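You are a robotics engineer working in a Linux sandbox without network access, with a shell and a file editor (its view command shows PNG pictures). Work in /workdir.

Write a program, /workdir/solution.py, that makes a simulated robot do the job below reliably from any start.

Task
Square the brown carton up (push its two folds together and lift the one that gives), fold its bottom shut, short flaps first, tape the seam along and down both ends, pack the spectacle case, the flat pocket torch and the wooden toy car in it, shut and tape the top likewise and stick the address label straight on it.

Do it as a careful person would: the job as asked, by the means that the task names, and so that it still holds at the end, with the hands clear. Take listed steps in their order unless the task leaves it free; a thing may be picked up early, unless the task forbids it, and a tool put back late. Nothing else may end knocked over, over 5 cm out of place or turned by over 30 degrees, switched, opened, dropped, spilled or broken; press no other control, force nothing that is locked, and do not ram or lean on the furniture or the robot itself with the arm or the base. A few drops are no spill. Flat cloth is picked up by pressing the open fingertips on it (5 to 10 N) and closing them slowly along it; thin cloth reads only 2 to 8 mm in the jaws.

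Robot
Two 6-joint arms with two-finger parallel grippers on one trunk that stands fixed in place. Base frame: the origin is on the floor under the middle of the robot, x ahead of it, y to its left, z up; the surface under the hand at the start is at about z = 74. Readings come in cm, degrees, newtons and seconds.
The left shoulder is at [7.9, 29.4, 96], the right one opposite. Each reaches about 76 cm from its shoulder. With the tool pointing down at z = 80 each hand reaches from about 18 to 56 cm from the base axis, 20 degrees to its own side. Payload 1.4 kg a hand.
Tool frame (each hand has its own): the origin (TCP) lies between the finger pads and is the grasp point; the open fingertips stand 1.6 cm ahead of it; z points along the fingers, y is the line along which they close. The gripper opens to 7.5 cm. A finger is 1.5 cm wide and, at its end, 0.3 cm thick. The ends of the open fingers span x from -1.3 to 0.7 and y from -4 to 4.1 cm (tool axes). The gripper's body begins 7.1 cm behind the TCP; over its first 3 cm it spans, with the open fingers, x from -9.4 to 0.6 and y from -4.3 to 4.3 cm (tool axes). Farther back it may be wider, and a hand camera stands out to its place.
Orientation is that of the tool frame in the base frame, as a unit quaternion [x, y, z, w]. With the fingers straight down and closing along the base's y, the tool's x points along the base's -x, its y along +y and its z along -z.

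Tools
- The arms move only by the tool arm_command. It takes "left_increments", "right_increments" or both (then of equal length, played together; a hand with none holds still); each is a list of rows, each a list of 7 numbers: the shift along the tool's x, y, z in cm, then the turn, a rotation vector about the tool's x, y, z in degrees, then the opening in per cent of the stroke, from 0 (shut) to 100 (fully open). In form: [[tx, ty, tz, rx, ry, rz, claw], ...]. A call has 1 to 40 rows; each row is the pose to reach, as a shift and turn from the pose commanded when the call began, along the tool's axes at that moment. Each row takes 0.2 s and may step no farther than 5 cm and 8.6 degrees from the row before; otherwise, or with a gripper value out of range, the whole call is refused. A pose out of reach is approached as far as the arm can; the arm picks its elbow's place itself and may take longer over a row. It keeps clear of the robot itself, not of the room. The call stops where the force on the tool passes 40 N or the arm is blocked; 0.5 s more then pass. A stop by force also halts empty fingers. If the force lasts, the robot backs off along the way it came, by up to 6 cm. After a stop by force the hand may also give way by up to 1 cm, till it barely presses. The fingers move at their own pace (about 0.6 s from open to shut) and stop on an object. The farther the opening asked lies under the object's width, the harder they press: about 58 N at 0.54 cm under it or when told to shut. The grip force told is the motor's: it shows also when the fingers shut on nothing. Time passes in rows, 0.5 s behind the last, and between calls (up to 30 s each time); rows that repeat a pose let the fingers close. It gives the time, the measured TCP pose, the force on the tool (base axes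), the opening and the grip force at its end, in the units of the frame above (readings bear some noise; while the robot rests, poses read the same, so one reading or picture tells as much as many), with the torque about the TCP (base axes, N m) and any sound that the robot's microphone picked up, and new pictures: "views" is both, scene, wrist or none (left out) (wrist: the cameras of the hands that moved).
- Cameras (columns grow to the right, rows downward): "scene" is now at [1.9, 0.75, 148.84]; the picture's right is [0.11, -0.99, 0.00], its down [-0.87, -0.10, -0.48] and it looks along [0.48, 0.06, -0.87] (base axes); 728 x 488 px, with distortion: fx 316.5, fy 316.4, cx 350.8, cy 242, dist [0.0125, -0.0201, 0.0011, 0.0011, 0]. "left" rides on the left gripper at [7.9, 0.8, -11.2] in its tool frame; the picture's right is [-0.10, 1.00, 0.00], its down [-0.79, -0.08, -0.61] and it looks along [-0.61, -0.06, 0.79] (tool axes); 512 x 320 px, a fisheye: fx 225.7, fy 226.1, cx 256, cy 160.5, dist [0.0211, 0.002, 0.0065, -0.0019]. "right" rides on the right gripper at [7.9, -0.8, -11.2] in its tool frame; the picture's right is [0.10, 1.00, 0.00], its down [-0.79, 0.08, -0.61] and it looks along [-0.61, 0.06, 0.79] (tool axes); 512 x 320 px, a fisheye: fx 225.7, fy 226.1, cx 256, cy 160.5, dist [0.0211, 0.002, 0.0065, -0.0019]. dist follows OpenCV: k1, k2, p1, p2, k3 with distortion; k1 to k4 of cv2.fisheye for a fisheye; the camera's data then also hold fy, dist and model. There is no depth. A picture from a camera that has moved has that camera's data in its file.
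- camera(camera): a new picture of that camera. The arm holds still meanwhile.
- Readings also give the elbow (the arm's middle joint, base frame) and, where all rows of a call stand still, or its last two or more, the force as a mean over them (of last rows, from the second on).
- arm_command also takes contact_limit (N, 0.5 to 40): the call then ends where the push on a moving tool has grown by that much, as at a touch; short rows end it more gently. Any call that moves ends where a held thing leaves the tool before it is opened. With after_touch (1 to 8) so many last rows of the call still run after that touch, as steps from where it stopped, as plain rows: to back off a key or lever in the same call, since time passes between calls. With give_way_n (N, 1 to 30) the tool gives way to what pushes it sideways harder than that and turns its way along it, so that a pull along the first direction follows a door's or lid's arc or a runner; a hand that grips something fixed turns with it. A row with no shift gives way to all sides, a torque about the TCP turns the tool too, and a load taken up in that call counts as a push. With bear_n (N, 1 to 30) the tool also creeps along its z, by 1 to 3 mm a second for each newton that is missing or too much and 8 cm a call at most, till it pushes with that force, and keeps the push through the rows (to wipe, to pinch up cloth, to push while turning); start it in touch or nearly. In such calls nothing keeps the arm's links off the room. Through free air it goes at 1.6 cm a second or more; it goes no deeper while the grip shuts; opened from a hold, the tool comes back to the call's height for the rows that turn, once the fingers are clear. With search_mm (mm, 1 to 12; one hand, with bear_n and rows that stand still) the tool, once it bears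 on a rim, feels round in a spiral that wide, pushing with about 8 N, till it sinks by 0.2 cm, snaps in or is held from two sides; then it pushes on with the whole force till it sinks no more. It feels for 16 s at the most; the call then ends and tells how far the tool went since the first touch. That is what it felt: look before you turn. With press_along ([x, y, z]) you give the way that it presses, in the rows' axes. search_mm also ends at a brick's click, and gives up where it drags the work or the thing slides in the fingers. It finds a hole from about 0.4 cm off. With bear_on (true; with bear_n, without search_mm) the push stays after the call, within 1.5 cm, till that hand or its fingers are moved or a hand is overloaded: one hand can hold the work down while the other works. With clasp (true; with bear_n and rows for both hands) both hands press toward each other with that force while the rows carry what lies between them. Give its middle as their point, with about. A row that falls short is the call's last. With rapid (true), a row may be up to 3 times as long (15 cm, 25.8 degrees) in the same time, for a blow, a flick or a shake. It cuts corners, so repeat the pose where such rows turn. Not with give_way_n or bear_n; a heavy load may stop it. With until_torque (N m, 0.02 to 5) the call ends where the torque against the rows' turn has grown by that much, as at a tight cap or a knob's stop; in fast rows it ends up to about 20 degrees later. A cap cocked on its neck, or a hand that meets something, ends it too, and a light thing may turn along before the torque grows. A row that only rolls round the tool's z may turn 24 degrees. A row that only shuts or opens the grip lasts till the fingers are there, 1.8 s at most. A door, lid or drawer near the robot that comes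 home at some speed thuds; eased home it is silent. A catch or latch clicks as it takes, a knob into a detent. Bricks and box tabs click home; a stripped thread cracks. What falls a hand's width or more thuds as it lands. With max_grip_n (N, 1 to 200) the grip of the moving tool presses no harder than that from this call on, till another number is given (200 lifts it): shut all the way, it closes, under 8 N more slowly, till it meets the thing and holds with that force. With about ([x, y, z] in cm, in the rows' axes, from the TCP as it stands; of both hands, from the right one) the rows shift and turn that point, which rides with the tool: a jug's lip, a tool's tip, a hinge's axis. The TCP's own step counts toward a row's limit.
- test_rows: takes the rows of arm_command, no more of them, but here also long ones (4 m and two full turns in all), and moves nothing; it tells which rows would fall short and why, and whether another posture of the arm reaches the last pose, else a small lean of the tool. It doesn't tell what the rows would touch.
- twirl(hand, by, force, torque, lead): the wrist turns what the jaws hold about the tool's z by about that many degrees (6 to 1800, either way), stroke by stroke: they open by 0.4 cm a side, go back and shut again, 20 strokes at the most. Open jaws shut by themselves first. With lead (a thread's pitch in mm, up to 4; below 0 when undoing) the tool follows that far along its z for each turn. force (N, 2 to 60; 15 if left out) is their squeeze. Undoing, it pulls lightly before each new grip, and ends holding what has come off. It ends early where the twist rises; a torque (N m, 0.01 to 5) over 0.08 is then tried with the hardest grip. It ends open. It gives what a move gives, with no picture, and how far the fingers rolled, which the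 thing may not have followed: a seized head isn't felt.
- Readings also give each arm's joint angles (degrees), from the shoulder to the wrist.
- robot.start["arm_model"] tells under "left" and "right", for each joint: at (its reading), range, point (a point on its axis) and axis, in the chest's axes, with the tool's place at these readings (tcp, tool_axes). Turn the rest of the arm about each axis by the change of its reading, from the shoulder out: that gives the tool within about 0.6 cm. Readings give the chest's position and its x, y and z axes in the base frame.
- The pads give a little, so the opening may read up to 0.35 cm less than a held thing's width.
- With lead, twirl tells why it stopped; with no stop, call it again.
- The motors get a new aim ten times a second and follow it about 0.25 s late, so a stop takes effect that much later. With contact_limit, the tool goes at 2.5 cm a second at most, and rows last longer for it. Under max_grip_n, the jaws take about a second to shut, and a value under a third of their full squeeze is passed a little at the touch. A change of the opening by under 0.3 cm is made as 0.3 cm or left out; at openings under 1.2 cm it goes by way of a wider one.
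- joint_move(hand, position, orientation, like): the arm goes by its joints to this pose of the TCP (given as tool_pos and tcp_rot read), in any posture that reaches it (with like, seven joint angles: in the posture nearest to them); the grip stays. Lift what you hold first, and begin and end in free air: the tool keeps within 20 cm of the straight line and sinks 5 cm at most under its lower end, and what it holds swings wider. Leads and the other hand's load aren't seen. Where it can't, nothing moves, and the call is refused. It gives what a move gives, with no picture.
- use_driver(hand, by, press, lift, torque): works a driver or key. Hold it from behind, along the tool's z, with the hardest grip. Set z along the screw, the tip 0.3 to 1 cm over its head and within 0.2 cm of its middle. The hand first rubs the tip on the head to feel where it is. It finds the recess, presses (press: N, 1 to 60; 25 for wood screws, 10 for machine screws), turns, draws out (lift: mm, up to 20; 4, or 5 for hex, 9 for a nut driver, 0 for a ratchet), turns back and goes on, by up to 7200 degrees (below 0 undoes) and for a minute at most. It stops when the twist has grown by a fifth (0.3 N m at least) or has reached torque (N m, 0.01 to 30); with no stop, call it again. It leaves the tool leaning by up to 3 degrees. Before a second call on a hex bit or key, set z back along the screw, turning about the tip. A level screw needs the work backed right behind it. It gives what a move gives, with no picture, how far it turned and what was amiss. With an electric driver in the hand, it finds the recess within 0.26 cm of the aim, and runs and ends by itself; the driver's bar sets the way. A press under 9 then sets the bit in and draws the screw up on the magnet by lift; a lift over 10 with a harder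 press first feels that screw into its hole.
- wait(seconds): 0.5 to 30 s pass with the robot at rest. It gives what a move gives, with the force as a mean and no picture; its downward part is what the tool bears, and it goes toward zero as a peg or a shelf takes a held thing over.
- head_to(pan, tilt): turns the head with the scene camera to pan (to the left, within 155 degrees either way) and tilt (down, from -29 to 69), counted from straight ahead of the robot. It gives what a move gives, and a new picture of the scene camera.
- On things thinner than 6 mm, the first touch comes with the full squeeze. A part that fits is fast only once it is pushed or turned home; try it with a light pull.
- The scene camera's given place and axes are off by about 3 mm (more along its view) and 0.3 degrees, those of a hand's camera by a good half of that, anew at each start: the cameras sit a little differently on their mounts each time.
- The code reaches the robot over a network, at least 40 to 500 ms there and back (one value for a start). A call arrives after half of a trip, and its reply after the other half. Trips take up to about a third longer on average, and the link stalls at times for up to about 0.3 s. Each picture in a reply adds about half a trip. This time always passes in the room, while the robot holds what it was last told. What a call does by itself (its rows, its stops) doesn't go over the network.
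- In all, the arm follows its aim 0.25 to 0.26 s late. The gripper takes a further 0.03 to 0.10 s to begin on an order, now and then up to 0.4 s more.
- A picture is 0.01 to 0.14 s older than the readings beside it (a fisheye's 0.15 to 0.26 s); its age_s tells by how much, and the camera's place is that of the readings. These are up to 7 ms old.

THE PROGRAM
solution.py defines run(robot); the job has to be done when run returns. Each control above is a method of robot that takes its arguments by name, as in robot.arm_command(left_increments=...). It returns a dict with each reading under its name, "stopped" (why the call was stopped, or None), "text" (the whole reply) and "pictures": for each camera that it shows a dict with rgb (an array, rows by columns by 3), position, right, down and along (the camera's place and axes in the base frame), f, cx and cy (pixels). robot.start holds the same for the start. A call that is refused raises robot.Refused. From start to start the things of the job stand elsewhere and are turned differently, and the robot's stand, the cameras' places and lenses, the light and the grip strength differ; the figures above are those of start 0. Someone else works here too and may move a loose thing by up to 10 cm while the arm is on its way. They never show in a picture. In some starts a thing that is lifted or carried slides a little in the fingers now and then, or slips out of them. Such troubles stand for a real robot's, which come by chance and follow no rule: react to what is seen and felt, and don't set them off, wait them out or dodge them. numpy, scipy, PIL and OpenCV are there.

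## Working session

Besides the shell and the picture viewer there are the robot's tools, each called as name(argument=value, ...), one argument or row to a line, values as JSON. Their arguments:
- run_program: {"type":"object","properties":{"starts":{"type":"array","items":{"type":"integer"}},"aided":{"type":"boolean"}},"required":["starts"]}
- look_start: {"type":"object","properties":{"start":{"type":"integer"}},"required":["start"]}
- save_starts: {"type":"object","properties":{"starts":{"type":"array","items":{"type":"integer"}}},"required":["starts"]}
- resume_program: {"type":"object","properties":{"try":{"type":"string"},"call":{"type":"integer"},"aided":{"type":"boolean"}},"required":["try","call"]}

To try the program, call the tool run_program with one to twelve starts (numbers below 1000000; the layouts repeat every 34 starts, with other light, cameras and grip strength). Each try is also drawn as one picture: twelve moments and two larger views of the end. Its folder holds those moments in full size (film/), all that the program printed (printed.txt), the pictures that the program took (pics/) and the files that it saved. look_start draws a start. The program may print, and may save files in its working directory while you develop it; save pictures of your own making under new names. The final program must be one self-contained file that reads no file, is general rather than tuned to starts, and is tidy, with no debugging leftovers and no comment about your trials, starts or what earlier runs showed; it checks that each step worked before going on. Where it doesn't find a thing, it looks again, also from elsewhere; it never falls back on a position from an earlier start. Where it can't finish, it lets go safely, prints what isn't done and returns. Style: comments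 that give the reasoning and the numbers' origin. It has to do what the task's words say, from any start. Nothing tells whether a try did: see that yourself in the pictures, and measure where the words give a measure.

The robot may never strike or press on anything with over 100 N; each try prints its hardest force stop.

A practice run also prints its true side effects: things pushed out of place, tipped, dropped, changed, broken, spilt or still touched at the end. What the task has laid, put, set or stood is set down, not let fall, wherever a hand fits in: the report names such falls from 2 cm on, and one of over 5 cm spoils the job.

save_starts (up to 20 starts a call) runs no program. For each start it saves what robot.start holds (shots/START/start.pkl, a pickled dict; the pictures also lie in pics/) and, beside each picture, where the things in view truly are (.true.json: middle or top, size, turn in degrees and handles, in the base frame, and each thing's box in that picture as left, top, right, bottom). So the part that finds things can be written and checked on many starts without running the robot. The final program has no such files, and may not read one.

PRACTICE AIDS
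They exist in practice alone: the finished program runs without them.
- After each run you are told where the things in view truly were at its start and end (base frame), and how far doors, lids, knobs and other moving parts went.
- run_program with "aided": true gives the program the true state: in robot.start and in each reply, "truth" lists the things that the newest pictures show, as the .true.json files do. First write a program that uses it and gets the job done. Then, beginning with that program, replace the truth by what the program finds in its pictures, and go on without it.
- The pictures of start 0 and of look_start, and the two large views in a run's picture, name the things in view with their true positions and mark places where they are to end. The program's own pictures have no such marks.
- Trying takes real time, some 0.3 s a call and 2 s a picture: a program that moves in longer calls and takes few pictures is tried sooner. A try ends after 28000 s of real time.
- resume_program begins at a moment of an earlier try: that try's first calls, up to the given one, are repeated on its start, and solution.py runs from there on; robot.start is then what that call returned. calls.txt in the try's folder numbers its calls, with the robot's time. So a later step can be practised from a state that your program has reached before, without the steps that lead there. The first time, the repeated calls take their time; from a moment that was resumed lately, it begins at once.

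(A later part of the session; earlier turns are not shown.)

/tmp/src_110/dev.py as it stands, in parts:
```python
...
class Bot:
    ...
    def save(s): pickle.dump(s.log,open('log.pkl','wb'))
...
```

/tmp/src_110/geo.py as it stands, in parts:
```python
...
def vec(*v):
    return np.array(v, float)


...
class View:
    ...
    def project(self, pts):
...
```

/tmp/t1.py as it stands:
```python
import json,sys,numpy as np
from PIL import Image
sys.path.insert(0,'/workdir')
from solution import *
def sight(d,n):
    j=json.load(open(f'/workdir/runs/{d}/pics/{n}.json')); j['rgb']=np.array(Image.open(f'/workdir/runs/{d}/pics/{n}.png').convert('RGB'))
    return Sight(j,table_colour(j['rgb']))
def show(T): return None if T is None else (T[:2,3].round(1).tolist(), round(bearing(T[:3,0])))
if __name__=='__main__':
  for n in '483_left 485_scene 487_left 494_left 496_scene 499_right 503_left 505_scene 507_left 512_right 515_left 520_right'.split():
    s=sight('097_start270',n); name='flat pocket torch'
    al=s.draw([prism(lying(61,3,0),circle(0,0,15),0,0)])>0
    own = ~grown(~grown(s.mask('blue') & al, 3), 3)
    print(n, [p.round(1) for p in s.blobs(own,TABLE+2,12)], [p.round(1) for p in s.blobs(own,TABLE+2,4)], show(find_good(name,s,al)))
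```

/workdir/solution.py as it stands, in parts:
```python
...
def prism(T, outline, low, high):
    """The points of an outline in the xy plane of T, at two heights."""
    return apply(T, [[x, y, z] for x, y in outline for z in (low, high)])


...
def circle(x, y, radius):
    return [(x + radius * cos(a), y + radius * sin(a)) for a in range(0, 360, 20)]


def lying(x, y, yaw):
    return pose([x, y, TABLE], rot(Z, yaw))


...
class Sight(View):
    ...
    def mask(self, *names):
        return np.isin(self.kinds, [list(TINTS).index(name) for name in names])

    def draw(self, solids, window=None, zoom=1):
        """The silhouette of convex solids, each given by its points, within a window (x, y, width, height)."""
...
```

View /tmp/m.png

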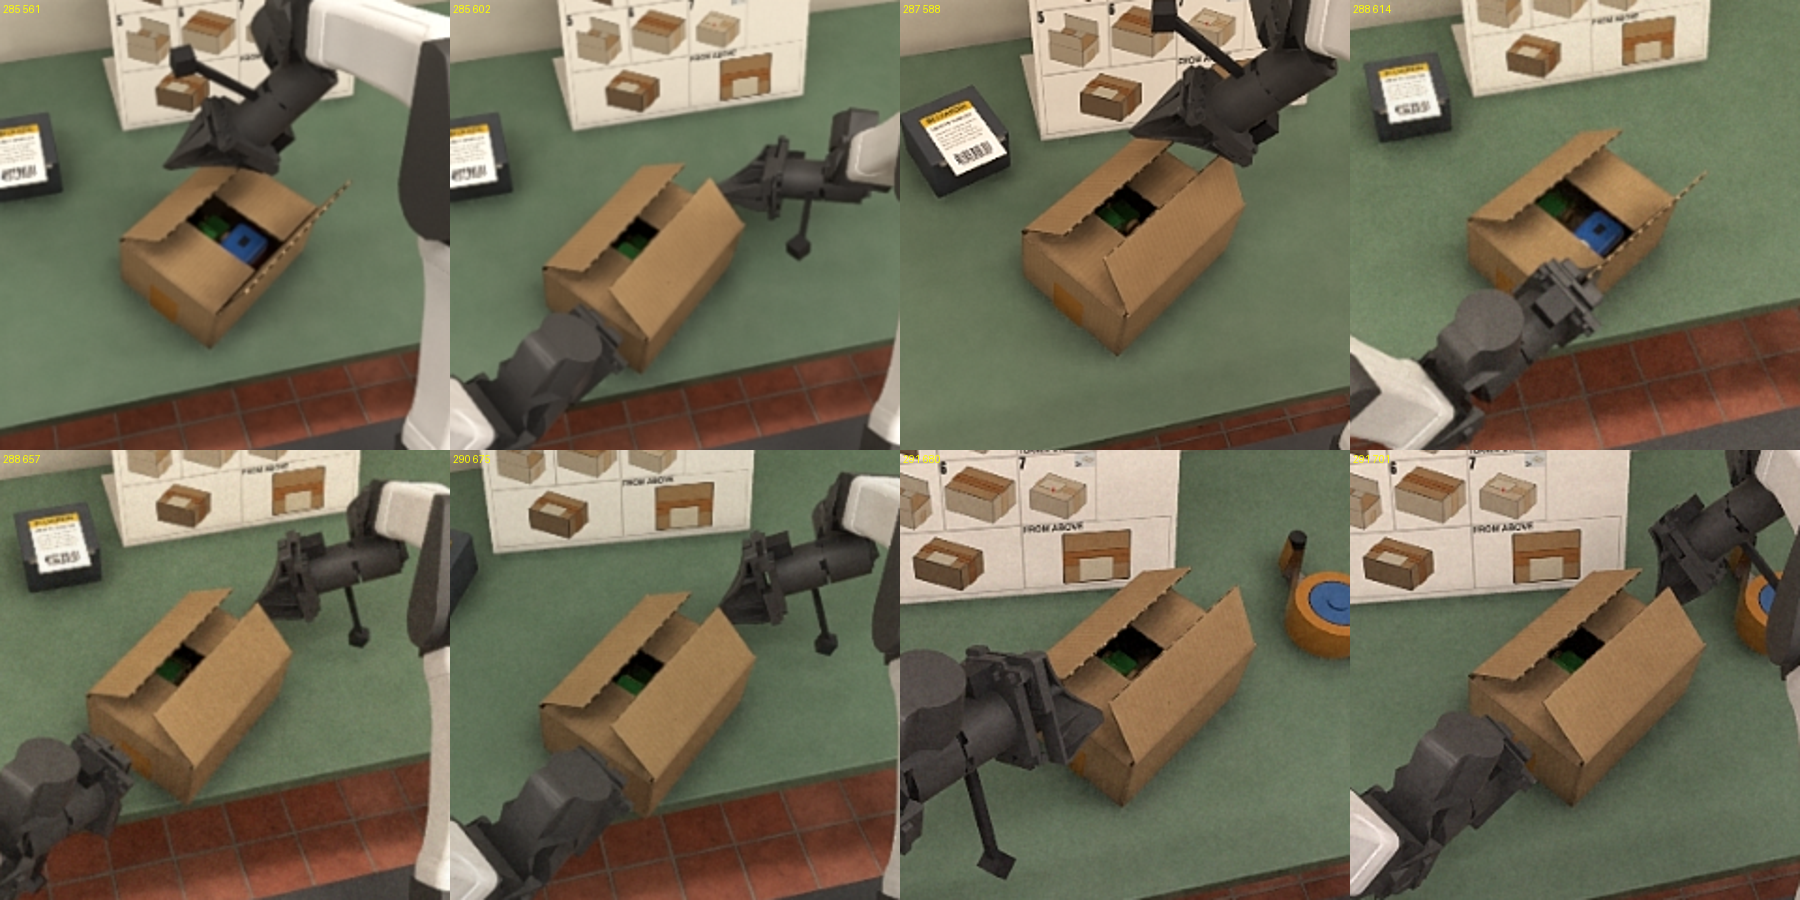

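run_program(
  starts=[293,294,295,296,297,298,299,300,301,302],
)

```text
start 293: the program ran to its end; ended at 1701 s after 828 calls; force stops 0; side effects: none; picture: runs/110_start293/film.png
truly, at the start (base frame, cm): spectacle case middle [28.2, 22.8, 75.7], turned -72.0 degrees; brown carton inside top [42.9, -10.4, 82.3], turned -129.0 degrees; flat pocket torch middle [40.8, 9.3, 75.5], turned -150.0 degrees; wooden toy car middle [39.9, 26.8, 75.9], turned -158.0 degrees; address label middle [56.1, 20.5, 81.5], turned -95.0 degrees; brown carton back bottom flap middle [29.1, -19.8, 75.1], turned to 0.0 degrees (shut 90.0, open 0.0); brown carton front bottom flap middle [39.3, -7.4, 74.2], turned to 0.0 degrees (shut 90.0, open 0.0); brown carton right bottom flap middle [27.5, -22.4, 74.5], turned to -0.0 degrees (shut 90.0, open 0.0); brown carton left bottom flap middle [41.5, -5.4, 74.8], turned to 0.0 degrees (shut 90.0, open 0.0); brown carton back wall middle [36.2, -25.6, 75.1], turned to 178.0 degrees (shut 90.0, open 0.0); brown carton left wall middle [48.2, -10.9, 74.8], turned to 2.0 degrees (shut 90.0, open 0.0); label feeder middle [58.6, 20.2, 77.7], turned -95.0 degrees; brown carton back top flap middle [43.2, -31.4, 75.1], turned to 0.0 degrees (shut 90.0, open 0.0); brown carton front top flap middle [53.4, -19.0, 74.2], turned to 0.0 degrees (shut 90.0, open 0.0); brown carton left top flap middle [55.0, -16.5, 74.8], turned to 0.0 degrees (shut 90.0, open 0.0)
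truly, at the end (base frame, cm): brown carton middle [47.3, -12.5, 79.2], turned -42.0 degrees; address label middle [44.6, -16.6, 84.5], turned -135.0 degrees; blue tape gun middle [40.5, -55.5, 76.9], turned 18.0 degrees
truly, parts that move: brown carton back bottom flap turns from 90 (shut) to 0 (open) degrees: 0 at the start, -12.6 to 90.3 on the way, 89.9 at the end; brown carton front bottom flap turns from 90 (shut) to 0 (open) degrees: 0 at the start, -39.1 to 90.3 on the way, 89.9 at the end; brown carton right bottom flap turns from 90 (shut) to 0 (open) degrees: -0 at the start, -0 to 114.9 on the way, 89.7 at the end; brown carton left bottom flap turns from 90 (shut) to 0 (open) degrees: 0 at the start, -5.6 to 92.1 on the way, 89.7 at the end; brown carton back wall turns from 90 (shut) to 0 (open) degrees: 178 at the start, 47.9 to 178 on the way, 90.2 at the end; brown carton left wall turns from 90 (shut) to 0 (open) degrees: 2 at the start, 2 to 132.1 on the way, 89.8 at the end; brown carton back top flap turns from 90 (shut) to 0 (open) degrees: 0 at the start, -38.2 to 90.3 on the way, 90.3 at the end; brown carton front top flap turns from 90 (shut) to 0 (open) degrees: 0 at the start, -35.7 to 90.3 on the way, 90.1 at the end
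The carton is packed, taped and labelled.

start 294: the program ran to its end; ended at 2104 s after 839 calls; force stops 0; side effects: none; picture: runs/110_start294/film.png
truly, at the start (base frame, cm): brown carton middle [35.2, -26.7, 74.2], turned -87.0 degrees; spectacle case middle [49.1, 10.9, 75.7], turned 88.0 degrees; brown carton inside top [30.7, -27.0, 82.3], turned -87.0 degrees; flat pocket torch middle [44.0, -3.9, 75.5], turned -33.0 degrees; wooden toy car middle [30.1, 5.4, 75.9], turned 115.0 degrees; address label middle [60.7, -11.5, 81.5], turned -64.0 degrees; brown carton left bottom flap middle [26.3, -24.2, 74.8], turned to 0.0 degrees (shut 90.0, open 0.0); brown carton front bottom flap middle [26.1, -27.3, 74.2], turned to 0.0 degrees (shut 90.0, open 0.0); brown carton left wall middle [35.0, -23.7, 74.8], turned to 2.0 degrees (shut 90.0, open 0.0); brown carton back bottom flap middle [27.0, -43.2, 75.1], turned to 0.0 degrees (shut 90.0, open 0.0); brown carton left top flap middle [43.7, -23.2, 74.8], turned to 0.0 degrees (shut 90.0, open 0.0); brown carton back wall middle [36.1, -42.7, 75.1], turned to 178.0 degrees (shut 90.0, open 0.0); brown carton front top flap middle [44.3, -26.2, 74.2], turned to 0.0 degrees (shut 90.0, open 0.0); brown carton back top flap middle [45.3, -42.1, 75.1], turned to 0.0 degrees (shut 90.0, open 0.0)
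truly, at the end (base frame, cm): brown carton middle [45.0, -31.6, 79.2], turned -47.0 degrees; address label middle [41.5, -33.7, 84.5], turned -138.0 degrees; brown carton back top flap middle [36.0, -39.9, 84.3], turned to 90.3 degrees (shut 90.0, open 0.0); brown carton back wall middle [33.0, -42.7, 79.2], turned to 90.1 degrees (shut 90.0, open 0.0); brown carton left top flap middle [34.2, -31.9, 83.9], turned to 90.0 degrees (shut 90.0, open 0.0); brown carton left wall middle [31.4, -28.9, 79.2], turned to 89.9 degrees (shut 90.0, open 0.0); brown carton right top flap middle [43.8, -42.4, 83.9], turned to 90.0 degrees (shut 90.0, open 0.0); brown carton front top flap middle [42.0, -34.4, 84.3], turned to 90.1 degrees (shut 90.0, open 0.0); brown carton left bottom flap middle [34.2, -31.9, 74.5], turned to 89.7 degrees (shut 90.0, open 0.0); brown carton right wall middle [46.6, -45.4, 79.2], turned to 89.9 degrees (shut 90.0, open 0.0)
truly, parts that move: brown carton left bottom flap turns from 90 (shut) to 0 (open) degrees: 0 at the start, -6.5 to 91 on the way, 89.7 at the end; brown carton front bottom flap turns from 90 (shut) to 0 (open) degrees: 0 at the start, -38.7 to 90.3 on the way, 90 at the end; brown carton left wall turns from 90 (shut) to 0 (open) degrees: 2 at the start, 2 to 131.5 on the way, 89.9 at the end; brown carton back bottom flap turns from 90 (shut) to 0 (open) degrees: 0 at the start, -17.1 to 90.3 on the way, 90 at the end; brown carton left top flap turns from 90 (shut) to 0 (open) degrees: 0 at the start, -1 to 93.3 on the way, 90 at the end; brown carton back wall turns from 90 (shut) to 0 (open) degrees: 178 at the start, 48.5 to 178 on the way, 90.1 at the end; brown carton front top flap turns from 90 (shut) to 0 (open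) degrees: 0 at the start, -37.8 to 90.3 on the way, 90.1 at the end; brown carton back top flap turns from 90 (shut) to 0 (open) degrees: 0 at the start, -37.8 to 90.3 on the way, 90.3 at the end
The carton is packed, taped and labelled.

start 295: the program ran to its end; ended at 2020 s after 810 calls; force stops 0; side effects: none; picture: runs/110_start295/film.png
truly, at the start (base frame, cm): brown carton middle [39.7, -27.8, 74.2], turned -85.0 degrees; spectacle case middle [59.0, 21.7, 75.7], turned -54.0 degrees; brown carton inside top [35.2, -28.2, 82.3], turned -85.0 degrees; flat pocket torch middle [46.6, -4.3, 75.5], turned 73.0 degrees; wooden toy car middle [50.8, 8.7, 75.9], turned -3.0 degrees; address label middle [63.7, -2.4, 81.5], turned -104.0 degrees; brown carton left bottom flap middle [30.7, -25.6, 74.8], turned to 0.0 degrees (shut 90.0, open 0.0); brown carton front bottom flap middle [30.6, -28.6, 74.2], turned to 0.0 degrees (shut 90.0, open 0.0); brown carton left wall middle [39.4, -24.8, 74.8], turned to 2.0 degrees (shut 90.0, open 0.0); brown carton back bottom flap middle [31.9, -44.5, 75.1], turned to 0.0 degrees (shut 90.0, open 0.0); brown carton left top flap middle [48.1, -24.1, 74.8], turned to 0.0 degrees (shut 90.0, open 0.0); brown carton back wall middle [41.0, -43.8, 75.1], turned to 178.0 degrees (shut 90.0, open 0.0); brown carton front top flap middle [48.8, -27.1, 74.2], turned to 0.0 degrees (shut 90.0, open 0.0); brown carton back top flap middle [50.1, -43.0, 75.1], turned to 0.0 degrees (shut 90.0, open 0.0)
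truly, at the end (base frame, cm): brown carton middle [51.3, -13.2, 79.2], turned -45.0 degrees; address label middle [47.4, -16.9, 84.5], turned -134.0 degrees
truly, parts that move: brown carton left bottom flap turns from 90 (shut) to 0 (open) degrees: 0 at the start, -2.5 to 91.7 on the way, 89.7 at the end; brown carton front bottom flap turns from 90 (shut) to 0 (open) degrees: 0 at the start, -34 to 90.3 on the way, 89.8 at the end; brown carton left wall turns from 90 (shut) to 0 (open) degrees: 2 at the start, 2 to 135 on the way, 90.1 at the end; brown carton back bottom flap turns from 90 (shut) to 0 (open) degrees: 0 at the start, -14.8 to 90.3 on the way, 89.8 at the end; brown carton left top flap turns from 90 (shut) to 0 (open) degrees: 0 at the start, -3 to 90 on the way, 89.8 at the end; brown carton back wall turns from 90 (shut) to 0 (open) degrees: 178 at the start, 45 to 178 on the way, 89.9 at the end; brown carton front top flap turns from 90 (shut) to 0 (open) degrees: 0 at the start, -37 to 90.3 on the way, 90 at the end; brown carton back top flap turns from 90 (shut) to 0 (open) degrees: 0 at the start, -42.3 to 90.3 on the way, 90.1 at the end
Trouble: the label does not show on the carton
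The carton is packed, taped and labelled.

start 296: the program ran to its end; ended at 492 s after 251 calls; force stops 1, the hardest at 40 N; side effects: none; picture: runs/110_start296/film.png
truly, at the start (base frame, cm): brown carton middle [52.0, -17.0, 74.2], turned -90.0 degrees; spectacle case middle [55.7, 23.6, 75.7], turned -130.0 degrees; brown carton inside top [47.5, -17.0, 82.3], turned -90.0 degrees; flat pocket torch middle [56.4, 1.4, 75.5], turned -152.0 degrees; wooden toy car middle [37.8, 12.6, 75.9], turned 51.0 degrees; address label middle [71.5, 8.0, 81.5], turned -90.0 degrees; brown carton front bottom flap middle [42.9, -17.0, 74.2], turned to 0.0 degrees (shut 90.0, open 0.0); brown carton left bottom flap middle [43.3, -14.0, 74.8], turned to 0.0 degrees (shut 90.0, open 0.0); brown carton back bottom flap middle [42.9, -33.0, 75.1], turned to 0.0 degrees (shut 90.0, open 0.0); brown carton left wall middle [52.0, -14.0, 74.8], turned to 2.0 degrees (shut 90.0, open 0.0); brown carton back wall middle [52.0, -33.0, 75.1], turned to 178.0 degrees (shut 90.0, open 0.0); brown carton left top flap middle [60.7, -14.0, 74.8], turned to 0.0 degrees (shut 90.0, open 0.0); brown carton front top flap middle [61.1, -17.0, 74.2], turned to 0.0 degrees (shut 90.0, open 0.0); brown carton back top flap middle [61.1, -33.0, 75.1], turned to 0.0 degrees (shut 90.0, open 0.0)
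truly, at the end (base frame, cm): brown carton middle [39.9, -8.5, 87.1], turned -59.0 degrees; spectacle case middle [55.7, 23.6, 75.7], turned -130.0 degrees; brown carton inside top [46.9, -4.2, 91.6], turned -59.0 degrees; flat pocket torch middle [44.8, 9.7, 75.5], turned -134.0 degrees; wooden toy car middle [37.8, 12.6, 75.9], turned 51.0 degrees; address label middle [71.5, 8.0, 81.5], turned -90.0 degrees
truly, parts that move: brown carton front bottom flap turns from 90 (shut) to 0 (open) degrees: 0 at the start, -1.1 to 1.3 on the way, 0.3 at the end; brown carton left bottom flap turns from 90 (shut) to 0 (open) degrees: 0 at the start, -3.1 to 1.3 on the way, 0.3 at the end; brown carton back bottom flap turns from 90 (shut) to 0 (open) degrees: 0 at the start, -25.4 to 0.2 on the way, -7.5 at the end; brown carton left wall turns from 90 (shut) to 0 (open) degrees: 2 at the start, 2 to 62.9 on the way, 14.9 at the end; brown carton back wall turns from 90 (shut) to 0 (open) degrees: 178 at the start, 117.1 to 178 on the way, 165.1 at the end; brown carton left top flap turns from 90 (shut) to 0 (open) degrees: 0 at the start, -1.6 to 0.1 on the way, -1.1 at the end; brown carton front top flap turns from 90 (shut) to 0 (open) degrees: 0 at the start, -1.4 to 2.1 on the way, -0.9 at the end; brown carton back top flap turns from 90 (shut) to 0 (open) degrees: 0 at the start, -2.5 to 0.2 on the way, 0.2 at the end
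Trouble: found no way to take a long flap
Trouble: found no way to take a long flap
Trouble: found no way to take a long flap
Trouble: found no way to take a long flap
Trouble: found no way to take a long flap
Not done: square the carton up; fold the bottom shut; tape the bottom; turn the carton over; pack the goods; fold the top shut; tape the top; stick the label on

start 297: the program ran to its end; ended at 1706 s after 798 calls; force stops 0; side effects: none; picture: runs/110_start297/film.png
truly, at the start (base frame, cm): brown carton middle [31.8, -29.7, 74.2], turned -73.0 degrees; spectacle case middle [37.9, 12.5, 75.7], turned -37.0 degrees; brown carton inside top [27.6, -30.9, 82.3], turned -73.0 degrees; flat pocket torch middle [44.1, -4.4, 75.5], turned 131.0 degrees; wooden toy car middle [31.7, -7.2, 75.9], turned -13.0 degrees; address label middle [58.1, 4.1, 81.5], turned -108.0 degrees; brown carton left wall middle [31.0, -26.8, 74.8], turned to 2.0 degrees (shut 90.0, open 0.0); brown carton left top flap middle [39.4, -24.3, 74.8], turned to 0.0 degrees (shut 90.0, open 0.0); brown carton left bottom flap middle [22.6, -29.3, 74.8], turned to 0.0 degrees (shut 90.0, open 0.0); brown carton front top flap middle [40.6, -27.1, 74.2], turned to 0.0 degrees (shut 90.0, open 0.0); brown carton front bottom flap middle [23.1, -32.3, 74.2], turned to 0.0 degrees (shut 90.0, open 0.0); brown carton back wall middle [36.4, -45.0, 75.1], turned to 178.0 degrees (shut 90.0, open 0.0); brown carton back top flap middle [45.1, -42.4, 75.1], turned to 0.0 degrees (shut 90.0, open 0.0); brown carton back bottom flap middle [27.6, -47.6, 75.1], turned to 0.0 degrees (shut 90.0, open 0.0); carton leaflet middle [68.3, -37.3, 87.3], turned -107.0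 degrees
truly, at the end (base frame, cm): brown carton middle [48.6, -13.7, 79.2], turned -46.0 degrees; address label middle [44.5, -16.2, 84.5], turned -137.0 degrees
truly, parts that move: brown carton left wall turns from 90 (shut) to 0 (open) degrees: 2 at the start, 2 to 133.7 on the way, 89.9 at the end; brown carton left top flap turns from 90 (shut) to 0 (open) degrees: 0 at the start, -0.9 to 91.5 on the way, 90 at the end; brown carton left bottom flap turns from 90 (shut) to 0 (open) degrees: 0 at the start, -3.3 to 92.6 on the way, 89.7 at the end; brown carton front top flap turns from 90 (shut) to 0 (open) degrees: 0 at the start, -37.6 to 90.3 on the way, 90.2 at the end; brown carton front bottom flap turns from 90 (shut) to 0 (open) degrees: 0 at the start, -37.9 to 90.3 on the way, 90 at the end; brown carton back wall turns from 90 (shut) to 0 (open) degrees: 178 at the start, 46.3 to 178 on the way, 90.1 at the end; brown carton back top flap turns from 90 (shut) to 0 (open) degrees: 0 at the start, -38 to 90.3 on the way, 90.3 at the end; brown carton back bottom flap turns from 90 (shut) to 0 (open) degrees: 0 at the start, -16.8 to 90.3 on the way, 90 at the end
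The carton is packed, taped and labelled.

start 298: the program ran to its end; ended at 1740 s after 802 calls; force stops 0; side effects: none; picture: runs/110_start298/film.png
truly, at the start (base frame, cm): brown carton middle [45.1, -23.8, 74.2], turned -75.0 degrees; spectacle case middle [56.2, 11.9, 75.7], turned -25.0 degrees; brown carton inside top [40.8, -25.0, 82.3], turned -75.0 degrees; flat pocket torch middle [50.0, -3.0, 75.5], turned -111.0 degrees; wooden toy car middle [38.2, -1.5, 75.9], turned 149.0 degrees; address label middle [65.9, -4.5, 81.5], turned -96.0 degrees; brown carton left bottom flap middle [35.8, -23.2, 74.8], turned to 0.0 degrees (shut 90.0, open 0.0); brown carton front bottom flap middle [36.2, -26.2, 74.2], turned to 0.0 degrees (shut 90.0, open 0.0); brown carton left wall middle [44.3, -20.9, 74.8], turned to 2.0 degrees (shut 90.0, open 0.0); brown carton back bottom flap middle [40.4, -41.7, 75.1], turned to 0.0 degrees (shut 90.0, open 0.0); brown carton left top flap middle [52.7, -18.7, 74.8], turned to 0.0 degrees (shut 90.0, open 0.0); brown carton front top flap middle [53.9, -21.5, 74.2], turned to 0.0 degrees (shut 90.0, open 0.0); brown carton back wall middle [49.2, -39.3, 75.1], turned to 178.0 degrees (shut 90.0, open 0.0); brown carton back top flap middle [58.0, -36.9, 75.1], turned to 0.0 degrees (shut 90.0, open 0.0)
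truly, at the end (base frame, cm): brown carton middle [49.6, -12.8, 79.2], turned -48.0 degrees; address label middle [46.4, -15.8, 84.5], turned -138.0 degrees
truly, parts that move: brown carton left bottom flap turns from 90 (shut) to 0 (open) degrees: 0 at the start, -9.1 to 93.1 on the way, 89.7 at the end; brown carton front bottom flap turns from 90 (shut) to 0 (open) degrees: 0 at the start, -39.6 to 90.3 on the way, 89.9 at the end; brown carton left wall turns from 90 (shut) to 0 (open) degrees: 2 at the start, 2 to 131.6 on the way, 89.6 at the end; brown carton back bottom flap turns from 90 (shut) to 0 (open) degrees: 0 at the start, -9.6 to 90.3 on the way, 89.9 at the end; brown carton left top flap turns from 90 (shut) to 0 (open) degrees: 0 at the start, -0.4 to 90 on the way, 90 at the end; brown carton front top flap turns from 90 (shut) to 0 (open) degrees: 0 at the start, -34.3 to 90.3 on the way, 90.1 at the end; brown carton back wall turns from 90 (shut) to 0 (open) degrees: 178 at the start, 48.4 to 178 on the way, 90.4 at the end; brown carton back top flap turns from 90 (shut) to 0 (open) degrees: 0 at the start, -37.8 to 90.3 on the way, 90.3 at the end
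The carton is packed, taped and labelled.

start 299: the program ran to its end; ended at 1764 s after 766 calls; force stops 0; side effects: none; picture: runs/110_start299/film.png
truly, at the start (base frame, cm): brown carton middle [45.9, -16.0, 74.2], turned -84.0 degrees; spectacle case middle [41.8, 19.9, 75.7], turned -117.0 degrees; brown carton inside top [41.4, -16.5, 82.3], turned -84.0 degrees; flat pocket torch middle [47.4, 4.1, 75.5], turned -55.0 degrees; wooden toy car middle [63.0, 19.1, 75.9], turned -47.0 degrees; address label middle [67.2, 1.4, 81.5], turned -101.0 degrees; brown carton left bottom flap middle [36.8, -14.0, 74.8], turned to 0.0 degrees (shut 90.0, open 0.0); brown carton front bottom flap middle [36.8, -17.0, 74.2], turned to 0.0 degrees (shut 90.0, open 0.0); brown carton left wall middle [45.5, -13.0, 74.8], turned to 2.0 degrees (shut 90.0, open 0.0); brown carton back bottom flap middle [38.6, -32.9, 75.1], turned to 0.0 degrees (shut 90.0, open 0.0); brown carton back wall middle [47.7, -31.9, 75.1], turned to 178.0 degrees (shut 90.0, open 0.0); brown carton left top flap middle [54.2, -12.0, 74.8], turned to 0.0 degrees (shut 90.0, open 0.0); brown carton front top flap middle [54.9, -15.0, 74.2], turned to 0.0 degrees (shut 90.0, open 0.0); brown carton back top flap middle [56.7, -30.9, 75.1], turned to 0.0 degrees (shut 90.0, open 0.0); label feeder middle [69.8, 0.9, 77.7], turned -101.0 degrees
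truly, at the end (base frame, cm): brown carton middle [49.4, -12.5, 79.2], turned -49.0 degrees; address label middle [46.0, -16.4, 84.5], turned -140.0 degrees
truly, parts that move: brown carton left bottom flap turns from 90 (shut) to 0 (open) degrees: 0 at the start, -2.4 to 90 on the way, 89.7 at the end; brown carton front bottom flap turns from 90 (shut) to 0 (open) degrees: 0 at the start, -38 to 90 on the way, 89.8 at the end; brown carton left wall turns from 90 (shut) to 0 (open) degrees: 2 at the start, 2 to 134.7 on the way, 90.4 at the end; brown carton back bottom flap turns from 90 (shut) to 0 (open) degrees: 0 at the start, -9.4 to 90.3 on the way, 89.8 at the end; brown carton back wall turns from 90 (shut) to 0 (open) degrees: 178 at the start, 45.3 to 178 on the way, 89.6 at the end; brown carton left top flap turns from 90 (shut) to 0 (open) degrees: 0 at the start, -3.6 to 90 on the way, 89.9 at the end; brown carton front top flap turns from 90 (shut) to 0 (open) degrees: 0 at the start, -37.9 to 90.3 on the way, 90.1 at the end; brown carton back top flap turns from 90 (shut) to 0 (open) degrees: 0 at the start, -38.3 to 90.3 on the way, 90.2 at the end
The carton is packed, taped and labelled.

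start 300: the program ran to its end; ended at 2045 s after 820 calls; force stops 0; side effects: none; picture: runs/110_start300/film.png
truly, at the start (base frame, cm): brown carton middle [36.5, -9.3, 74.2], turned -83.0 degrees; spectacle case middle [39.2, 27.3, 75.7], turned -150.0 degrees; brown carton inside top [32.1, -9.9, 82.3], turned -83.0 degrees; flat pocket torch middle [53.0, 23.1, 75.5], turned 75.0 degrees; wooden toy car middle [35.2, 10.7, 75.9], turned -112.0 degrees; address label middle [51.8, 7.6, 81.5], turned -79.0 degrees; brown carton left bottom flap middle [27.4, -7.4, 74.8], turned to 0.0 degrees (shut 90.0, open 0.0); brown carton front bottom flap middle [27.4, -10.5, 74.2], turned to 0.0 degrees (shut 90.0, open 0.0); brown carton left wall middle [36.1, -6.3, 74.8], turned to 2.0 degrees (shut 90.0, open 0.0); brown carton left top flap middle [44.8, -5.2, 74.8], turned to 0.0 degrees (shut 90.0, open 0.0); brown carton front top flap middle [45.6, -8.1, 74.2], turned to 0.0 degrees (shut 90.0, open 0.0); brown carton back bottom flap middle [29.5, -26.3, 75.1], turned to 0.0 degrees (shut 90.0, open 0.0); brown carton back wall middle [38.5, -25.2, 75.1], turned to 178.0 degrees (shut 90.0, open 0.0); brown carton back top flap middle [47.6, -24.0, 75.1], turned to 0.0 degrees (shut 90.0, open 0.0); label feeder middle [54.3, 8.0, 77.7], turned -79.0 degrees
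truly, at the end (base frame, cm): brown carton middle [50.1, -12.6, 79.2], turned -50.0 degrees; address label middle [46.5, -16.3, 84.6], turned -141.0 degrees
truly, parts that move: brown carton left bottom flap turns from 90 (shut) to 0 (open) degrees: 0 at the start, -5.5 to 90.2 on the way, 89.7 at the end; brown carton front bottom flap turns from 90 (shut) to 0 (open) degrees: 0 at the start, -37 to 90.3 on the way, 89.5 at the end; brown carton left wall turns from 90 (shut) to 0 (open) degrees: 2 at the start, 2 to 132 on the way, 90.5 at the end; brown carton left top flap turns from 90 (shut) to 0 (open) degrees: 0 at the start, -0.8 to 90 on the way, 89.9 at the end; brown carton front top flap turns from 90 (shut) to 0 (open) degrees: 0 at the start, -30.3 to 89.2 on the way, 89.1 at the end; brown carton back bottom flap turns from 90 (shut) to 0 (open) degrees: 0 at the start, -13.9 to 90 on the way, 90 at the end; brown carton back wall turns from 90 (shut) to 0 (open) degrees: 178 at the start, 48 to 178 on the way, 89.5 at the end; brown carton back top flap turns from 90 (shut) to 0 (open) degrees: 0 at the start, -42.2 to 90.3 on the way, 90.2 at the end
The carton is packed, taped and labelled.

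start 301: the program ran to its end; ended at 1733 s after 724 calls; force stops 0; side effects: none; picture: runs/110_start301/film.png
truly, at the start (base frame, cm): brown carton middle [42.5, -15.8, 74.2], turned -70.0 degrees; spectacle case middle [45.1, 26.8, 75.7], turned -104.0 degrees; brown carton inside top [38.3, -17.3, 82.3], turned -70.0 degrees; flat pocket torch middle [43.2, 4.8, 75.5], turned 172.0 degrees; wooden toy car middle [30.8, 10.3, 75.9], turned 170.0 degrees; address label middle [62.8, 15.0, 81.5], turned -63.0 degrees; brown carton left bottom flap middle [33.3, -15.9, 74.8], turned to 0.0 degrees (shut 90.0, open 0.0); brown carton front bottom flap middle [33.9, -18.9, 74.2], turned to 0.0 degrees (shut 90.0, open 0.0); brown carton left wall middle [41.5, -13.0, 74.8], turned to 2.0 degrees (shut 90.0, open 0.0); brown carton back bottom flap middle [39.3, -33.9, 75.1], turned to 0.0 degrees (shut 90.0, open 0.0); brown carton left top flap middle [49.7, -10.0, 74.8], turned to 0.0 degrees (shut 90.0, open 0.0); brown carton front top flap middle [51.1, -12.7, 74.2], turned to 0.0 degrees (shut 90.0, open 0.0); brown carton back wall middle [47.9, -30.8, 75.1], turned to 178.0 degrees (shut 90.0, open 0.0); brown carton back top flap middle [56.5, -27.7, 75.1], turned to 0.0 degrees (shut 90.0, open 0.0)
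truly, at the end (base frame, cm): brown carton middle [49.4, -13.7, 79.2], turned -51.0 degrees; address label middle [44.5, -16.5, 84.5], turned -141.0 degrees
truly, parts that move: brown carton left bottom flap turns from 90 (shut) to 0 (open) degrees: 0 at the start, -2.1 to 90 on the way, 89.7 at the end; brown carton front bottom flap turns from 90 (shut) to 0 (open) degrees: 0 at the start, -37.7 to 90.3 on the way, 90 at the end; brown carton left wall turns from 90 (shut) to 0 (open) degrees: 2 at the start, 2 to 130.7 on the way, 89.8 at the end; brown carton back bottom flap turns from 90 (shut) to 0 (open) degrees: 0 at the start, -9.5 to 90.3 on the way, 90 at the end; brown carton left top flap turns from 90 (shut) to 0 (open) degrees: 0 at the start, -0.8 to 90 on the way, 89.9 at the end; brown carton front top flap turns from 90 (shut) to 0 (open) degrees: 0 at the start, -36.4 to 90.3 on the way, 90.1 at the end; brown carton back wall turns from 90 (shut) to 0 (open) degrees: 178 at the start, 49.3 to 178 on the way, 90.2 at the end; brown carton back top flap turns from 90 (shut) to 0 (open) degrees: 0 at the start, -37.1 to 90.3 on the way, 90.2 at the end
The carton is packed, taped and labelled.

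start 302: the program ran to its end; ended at 1813 s after 786 calls; force stops 0; side effects: none; picture: runs/110_start302/film.png
truly, at the start (base frame, cm): brown carton middle [36.6, -23.4, 74.2], turned -97.0 degrees; spectacle case middle [37.4, 24.3, 75.7], turned 76.0 degrees; brown carton inside top [32.2, -22.8, 82.3], turned -97.0 degrees; flat pocket torch middle [43.5, 5.5, 75.5], turned 52.0 degrees; wooden toy car middle [24.6, 6.3, 75.9], turned -63.0 degrees; address label middle [56.5, 8.0, 81.5], turned -90.0 degrees; brown carton left bottom flap middle [28.3, -19.3, 74.8], turned to 0.0 degrees (shut 90.0, open 0.0); brown carton front bottom flap middle [27.6, -22.3, 74.2], turned to 0.0 degrees (shut 90.0, open 0.0); brown carton left wall middle [37.0, -20.4, 74.8], turned to 2.0 degrees (shut 90.0, open 0.0); brown carton back bottom flap middle [25.7, -38.1, 75.1], turned to 0.0 degrees (shut 90.0, open 0.0); brown carton back wall middle [34.7, -39.2, 75.1], turned to 178.0 degrees (shut 90.0, open 0.0); brown carton left top flap middle [45.7, -21.4, 74.8], turned to 0.0 degrees (shut 90.0, open 0.0); brown carton front top flap middle [45.7, -24.5, 74.2], turned to 0.0 degrees (shut 90.0, open 0.0); brown carton back top flap middle [43.8, -40.3, 75.1], turned to 0.0 degrees (shut 90.0, open 0.0); blue tape gun middle [40.4, -61.6, 76.9], turned 10.0 degrees
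truly, at the end (base frame, cm): brown carton middle [48.7, -13.3, 79.2], turned -46.0 degrees; address label middle [45.0, -16.0, 84.5], turned -137.0 degrees; blue tape gun middle [40.9, -62.3, 76.9], turned 8.0 degrees
truly, parts that move: brown carton left bottom flap turns from 90 (shut) to 0 (open) degrees: 0 at the start, -2.1 to 90 on the way, 89.7 at the end; brown carton front bottom flap turns from 90 (shut) to 0 (open) degrees: 0 at the start, -38.5 to 90.3 on the way, 89.9 at the end; brown carton left wall turns from 90 (shut) to 0 (open) degrees: 2 at the start, 2 to 132.9 on the way, 90 at the end; brown carton back bottom flap turns from 90 (shut) to 0 (open) degrees: 0 at the start, -16.4 to 90.3 on the way, 89.9 at the end; brown carton back wall turns from 90 (shut) to 0 (open) degrees: 178 at the start, 47.1 to 178 on the way, 90 at the end; brown carton left top flap turns from 90 (shut) to 0 (open) degrees: 0 at the start, -1.5 to 90 on the way, 89.9 at the end; brown carton front top flap turns from 90 (shut) to 0 (open) degrees: 0 at the start, -37.5 to 90.3 on the way, 90 at the end; brown carton back top flap turns from 90 (shut) to 0 (open) degrees: 0 at the start, -38.4 to 90.3 on the way, 90.2 at the end
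The carton is packed, taped and labelled.
```

```bash
cd /workdir; for s in $(seq 293 302); do echo "== $s"; cut -c1-170 runs/110_start$s/printed.txt; done
```

```text
== 293
The carton is packed, taped and labelled.
== 294
The carton is packed, taped and labelled.
== 295
Trouble: the label does not show on the carton
The carton is packed, taped and labelled.
== 296
Trouble: found no way to take a long flap
Trouble: found no way to take a long flap
Trouble: found no way to take a long flap
Trouble: found no way to take a long flap
Trouble: found no way to take a long flap
Not done: square the carton up; fold the bottom shut; tape the bottom; turn the carton over; pack the goods; fold the top shut; tape the top; stick the label on
== 297
The carton is packed, taped and labelled.
== 298
The carton is packed, taped and labelled.
== 299
The carton is packed, taped and labelled.
== 300
The carton is packed, taped and labelled.
== 301
The carton is packed, taped and labelled.
== 302
The carton is packed, taped and labelled.
```

```bash
cd /workdir && ls runs/110_start293/film; python3 - <<'E'
from PIL import Image, ImageDraw
import glob,os,json,numpy as np,sys
sys.path.insert(0,'/workdir')
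exec(open('/tmp/t1.py').read().split("if __name__")[0])
W=Image.new('RGB',(1800,1260))
C={293:(47,-13),294:(45,-32),295:(51,-13),297:(49,-14),298:(50,-13),299:(49,-13),300:(50,-13),301:(49,-14),302:(49,-13)}
for i,(s,c) in enumerate(C.items()):
    f=sorted(glob.glob(f'runs/110_start{s}/pics/*_scene.png'),key=lambda f:int(os.path.basename(f).split('_')[0]))[-1]
    x,y=sight(f'110_start{s}',os.path.basename(f)[:-4]).project(vec(*c,80)[None])[0].astype(int)
    im=Image.open(f).convert('RGB').crop((x-115,y-80,x+115,y+81)).resize((600,420),Image.LANCZOS); ImageDraw.Draw(im).text((3,3),str(s),fill='yellow'); W.paste(im,((i%3)*600,(i//3)*420))
W.save('/tmp/m1.png')
print(Image.open('runs/110_start293/film.png').size)
E
```

```text
00_0s.png
01_410s.png
02_856s.png
03_1089s.png
04_1183s.png
05_1371s.png
06_1399s.png
07_1454s.png
08_1501s.png
09_1566s.png
10_1680s.png
11_1701s.png
(1280, 1000)
```

View /tmp/m1.png

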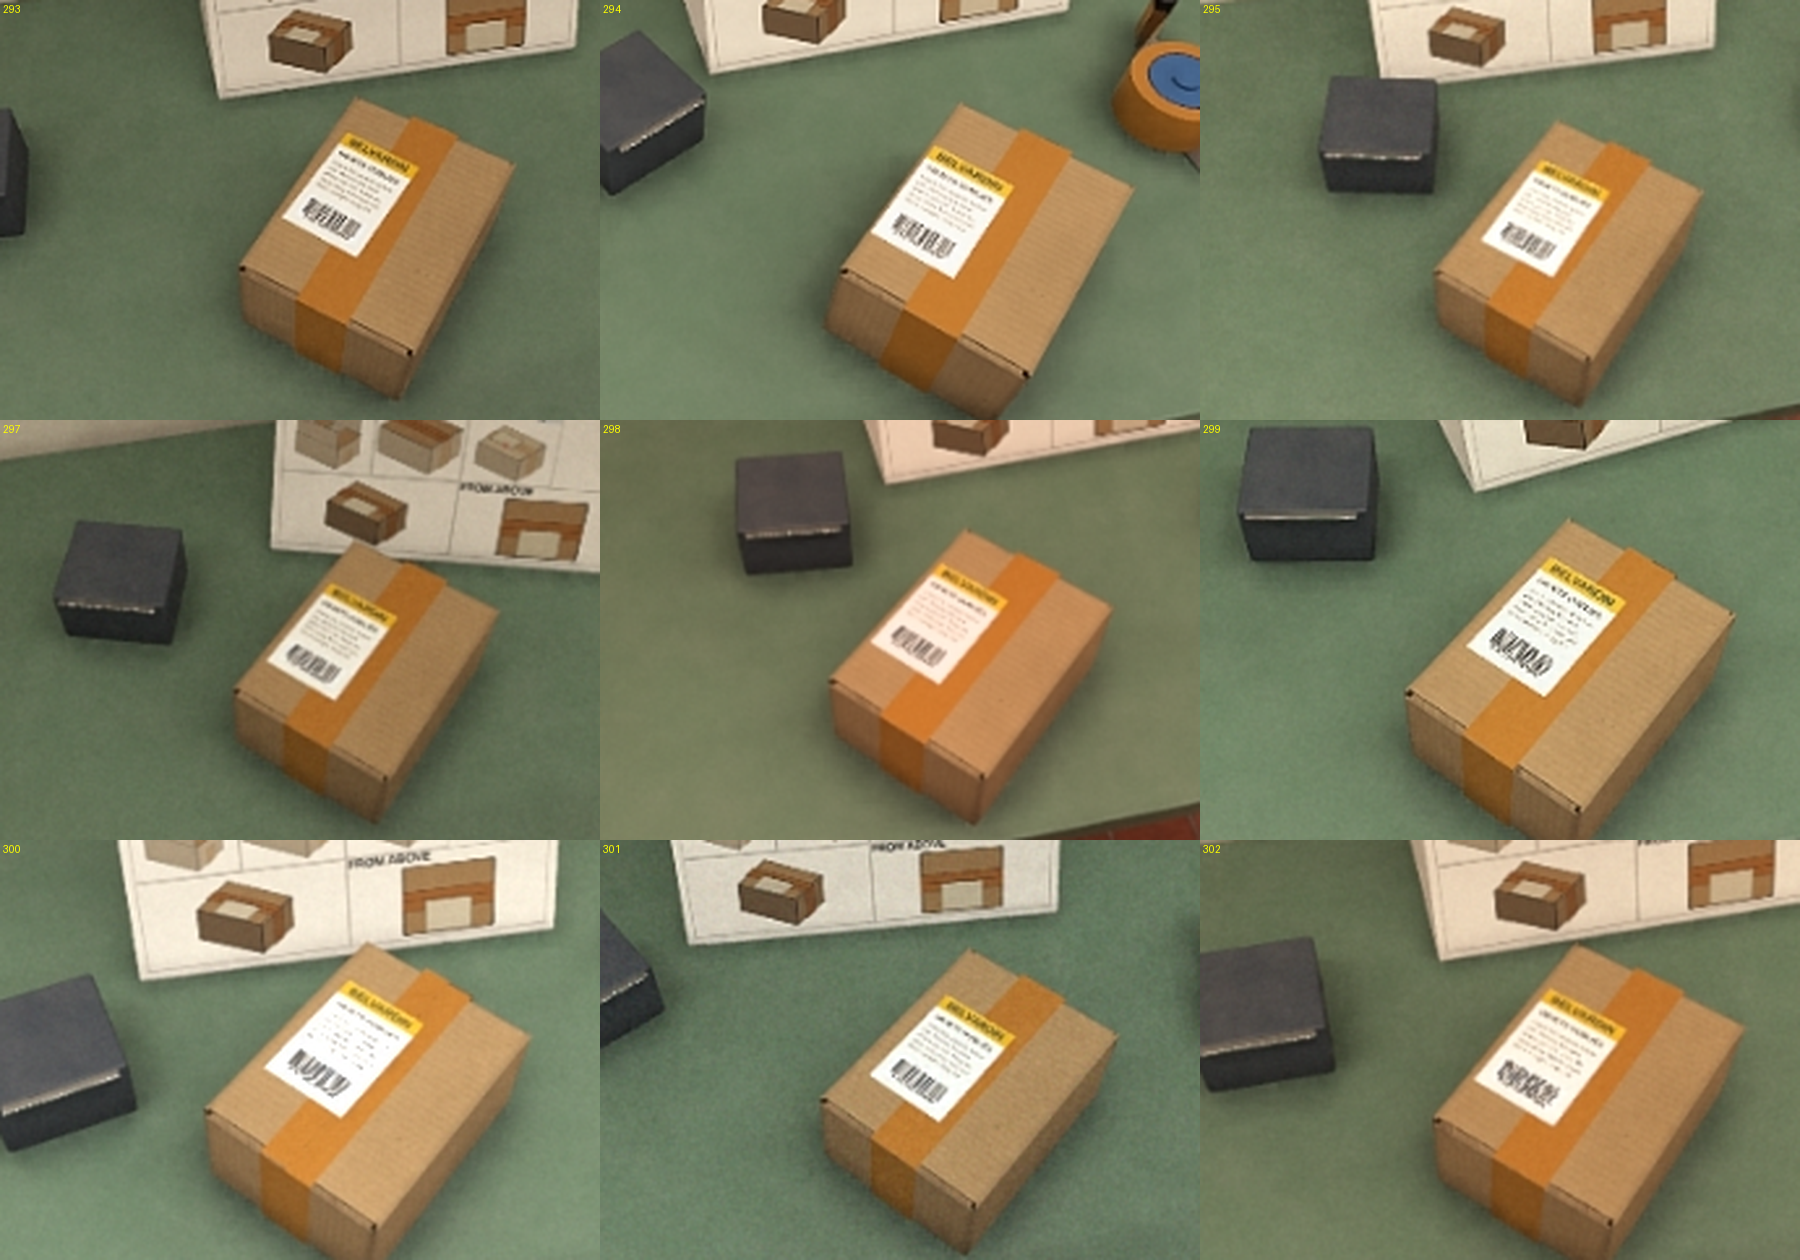

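View /workdir/runs/110_start296/film.png

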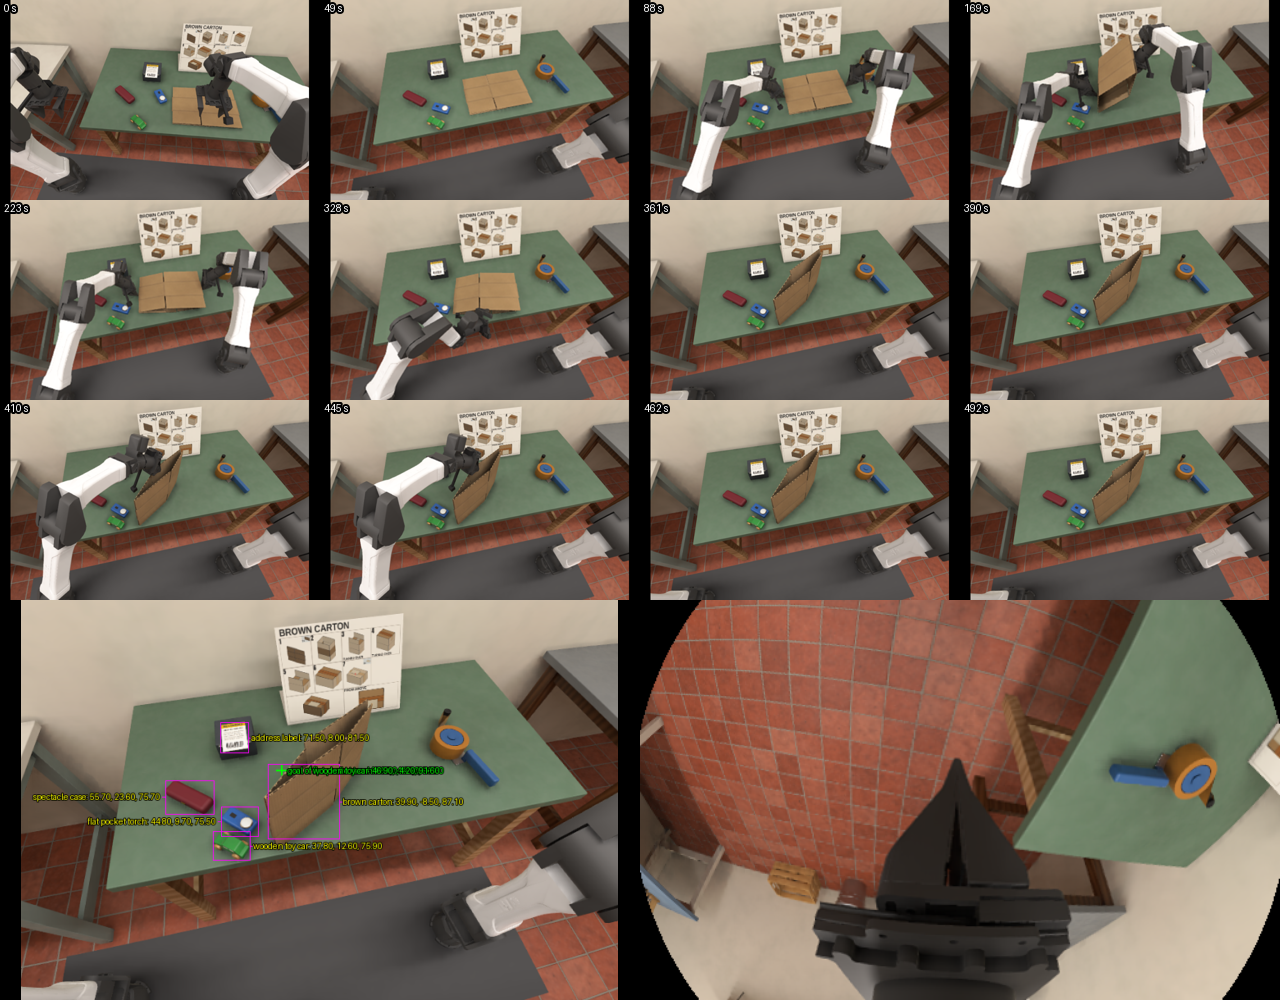

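```bash
cd /workdir && cmp solution.py runs/110_start293/solution.py && echo same; sed -n '/^def tape_seam/,$p' src/steps4.py | head -70; ls runs/110_start295/pics | grep png | sort -n | sed 's/.png//' | tail -75 | tr '\n' ' '; python3 - <<'E'
from PIL import Image, ImageDraw
import glob,os,json,numpy as np,sys
exec(open('/tmp/t1.py').read().split("if __name__")[0])
S=[293,294,295,297,298,299,300,301,302]
W=Image.new('RGB',(1800,1200))
for i,s in enumerate(S):
    fs=sorted(glob.glob(f'runs/110_start{s}/pics/*_scene.png'),key=lambda f:int(os.path.basename(f).split('_')[0]))
    rows=[]
    for f in fs[15:]:
        g=sight(f'110_start{s}',os.path.basename(f)[:-4]); x,y=g.project(vec(45,-22,82)[None])[0].astype(int)
        al=g.draw([prism(lying(45,-22,0),circle(0,0,14),0,10)])>0
        rows.append((f,x,y,(g.mask('tape')&al).sum(),min((g.mask('blue')&al).sum(),(g.mask('lime')&al).sum()),(g.mask('red')&al).sum()))
    k=max(range(len(rows)),key=lambda j:rows[j][4]+0.3*rows[j][5]*(rows[j][4]>20))
    kb=max(range(k),key=lambda j:rows[j][3]*(rows[j][4]<5)-50*np.sqrt((sight(f'110_start{s}',os.path.basename(rows[j][0])[:-4]).mask('blue')[rows[j][2]-60:rows[j][2]+60,rows[j][1]-70:rows[j][1]+70]).sum()) if rows[j][3]>800 else -1e5)
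    for c,j in enumerate((kb,k)):
        f,x,y=rows[j][:3]; im=Image.open(f).convert('RGB').crop((x-66,y-92,x+66,y+84)).resize((300,400),Image.LANCZOS); ImageDraw.Draw(im).text((3,3),f'{s} '+os.path.basename(f)[:-10],fill='yellow'); W.paste(im,((i%3)*600+c*300,(i//3)*400))
W.save('/tmp/m1.png')
E
```

```text
same
def tape_seam(job):
    """Tapes the folded end while the left hand holds it shut, and goes over it again if the strip has a gap."""
    for _ in range(4):
        if job.carton.upper and min(job.carton.upper) < 40:
            iron_long_flaps(job)
        whole = tape_once(job, "tape gun")
        job.park("left")
        see_long_flaps(job)
        if whole and tape_shows(job):
            return
    raise Failed("the tape does not cover the seam")
395_scene 399_scene 406_scene 416_scene 419_left 430_scene 438_scene 440_right 446_scene 457_right 459_right 465_scene 467_scene 475_right 478_left 484_scene 492_scene 494_right 500_scene 512_right 515_scene 523_scene 526_scene 530_scene 533_scene 541_scene 544_scene 548_scene 552_scene 555_scene 559_scene 566_scene 581_scene 583_scene 586_scene 600_scene 604_scene 607_scene 615_scene 617_scene 620_scene 633_scene 636_scene 642_scene 645_scene 651_scene 654_right 662_scene 664_left 668_scene 669_scene 670_scene 673_scene 687_scene 697_scene 727_scene 728_scene 729_scene 731_scene 762_scene 765_scene 769_scene 773_scene 776_scene 777_scene 778_scene 780_scene 783_scene 787_scene 791_scene 823_scene 824_scene 825_scene 827_right 840_scene 
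```

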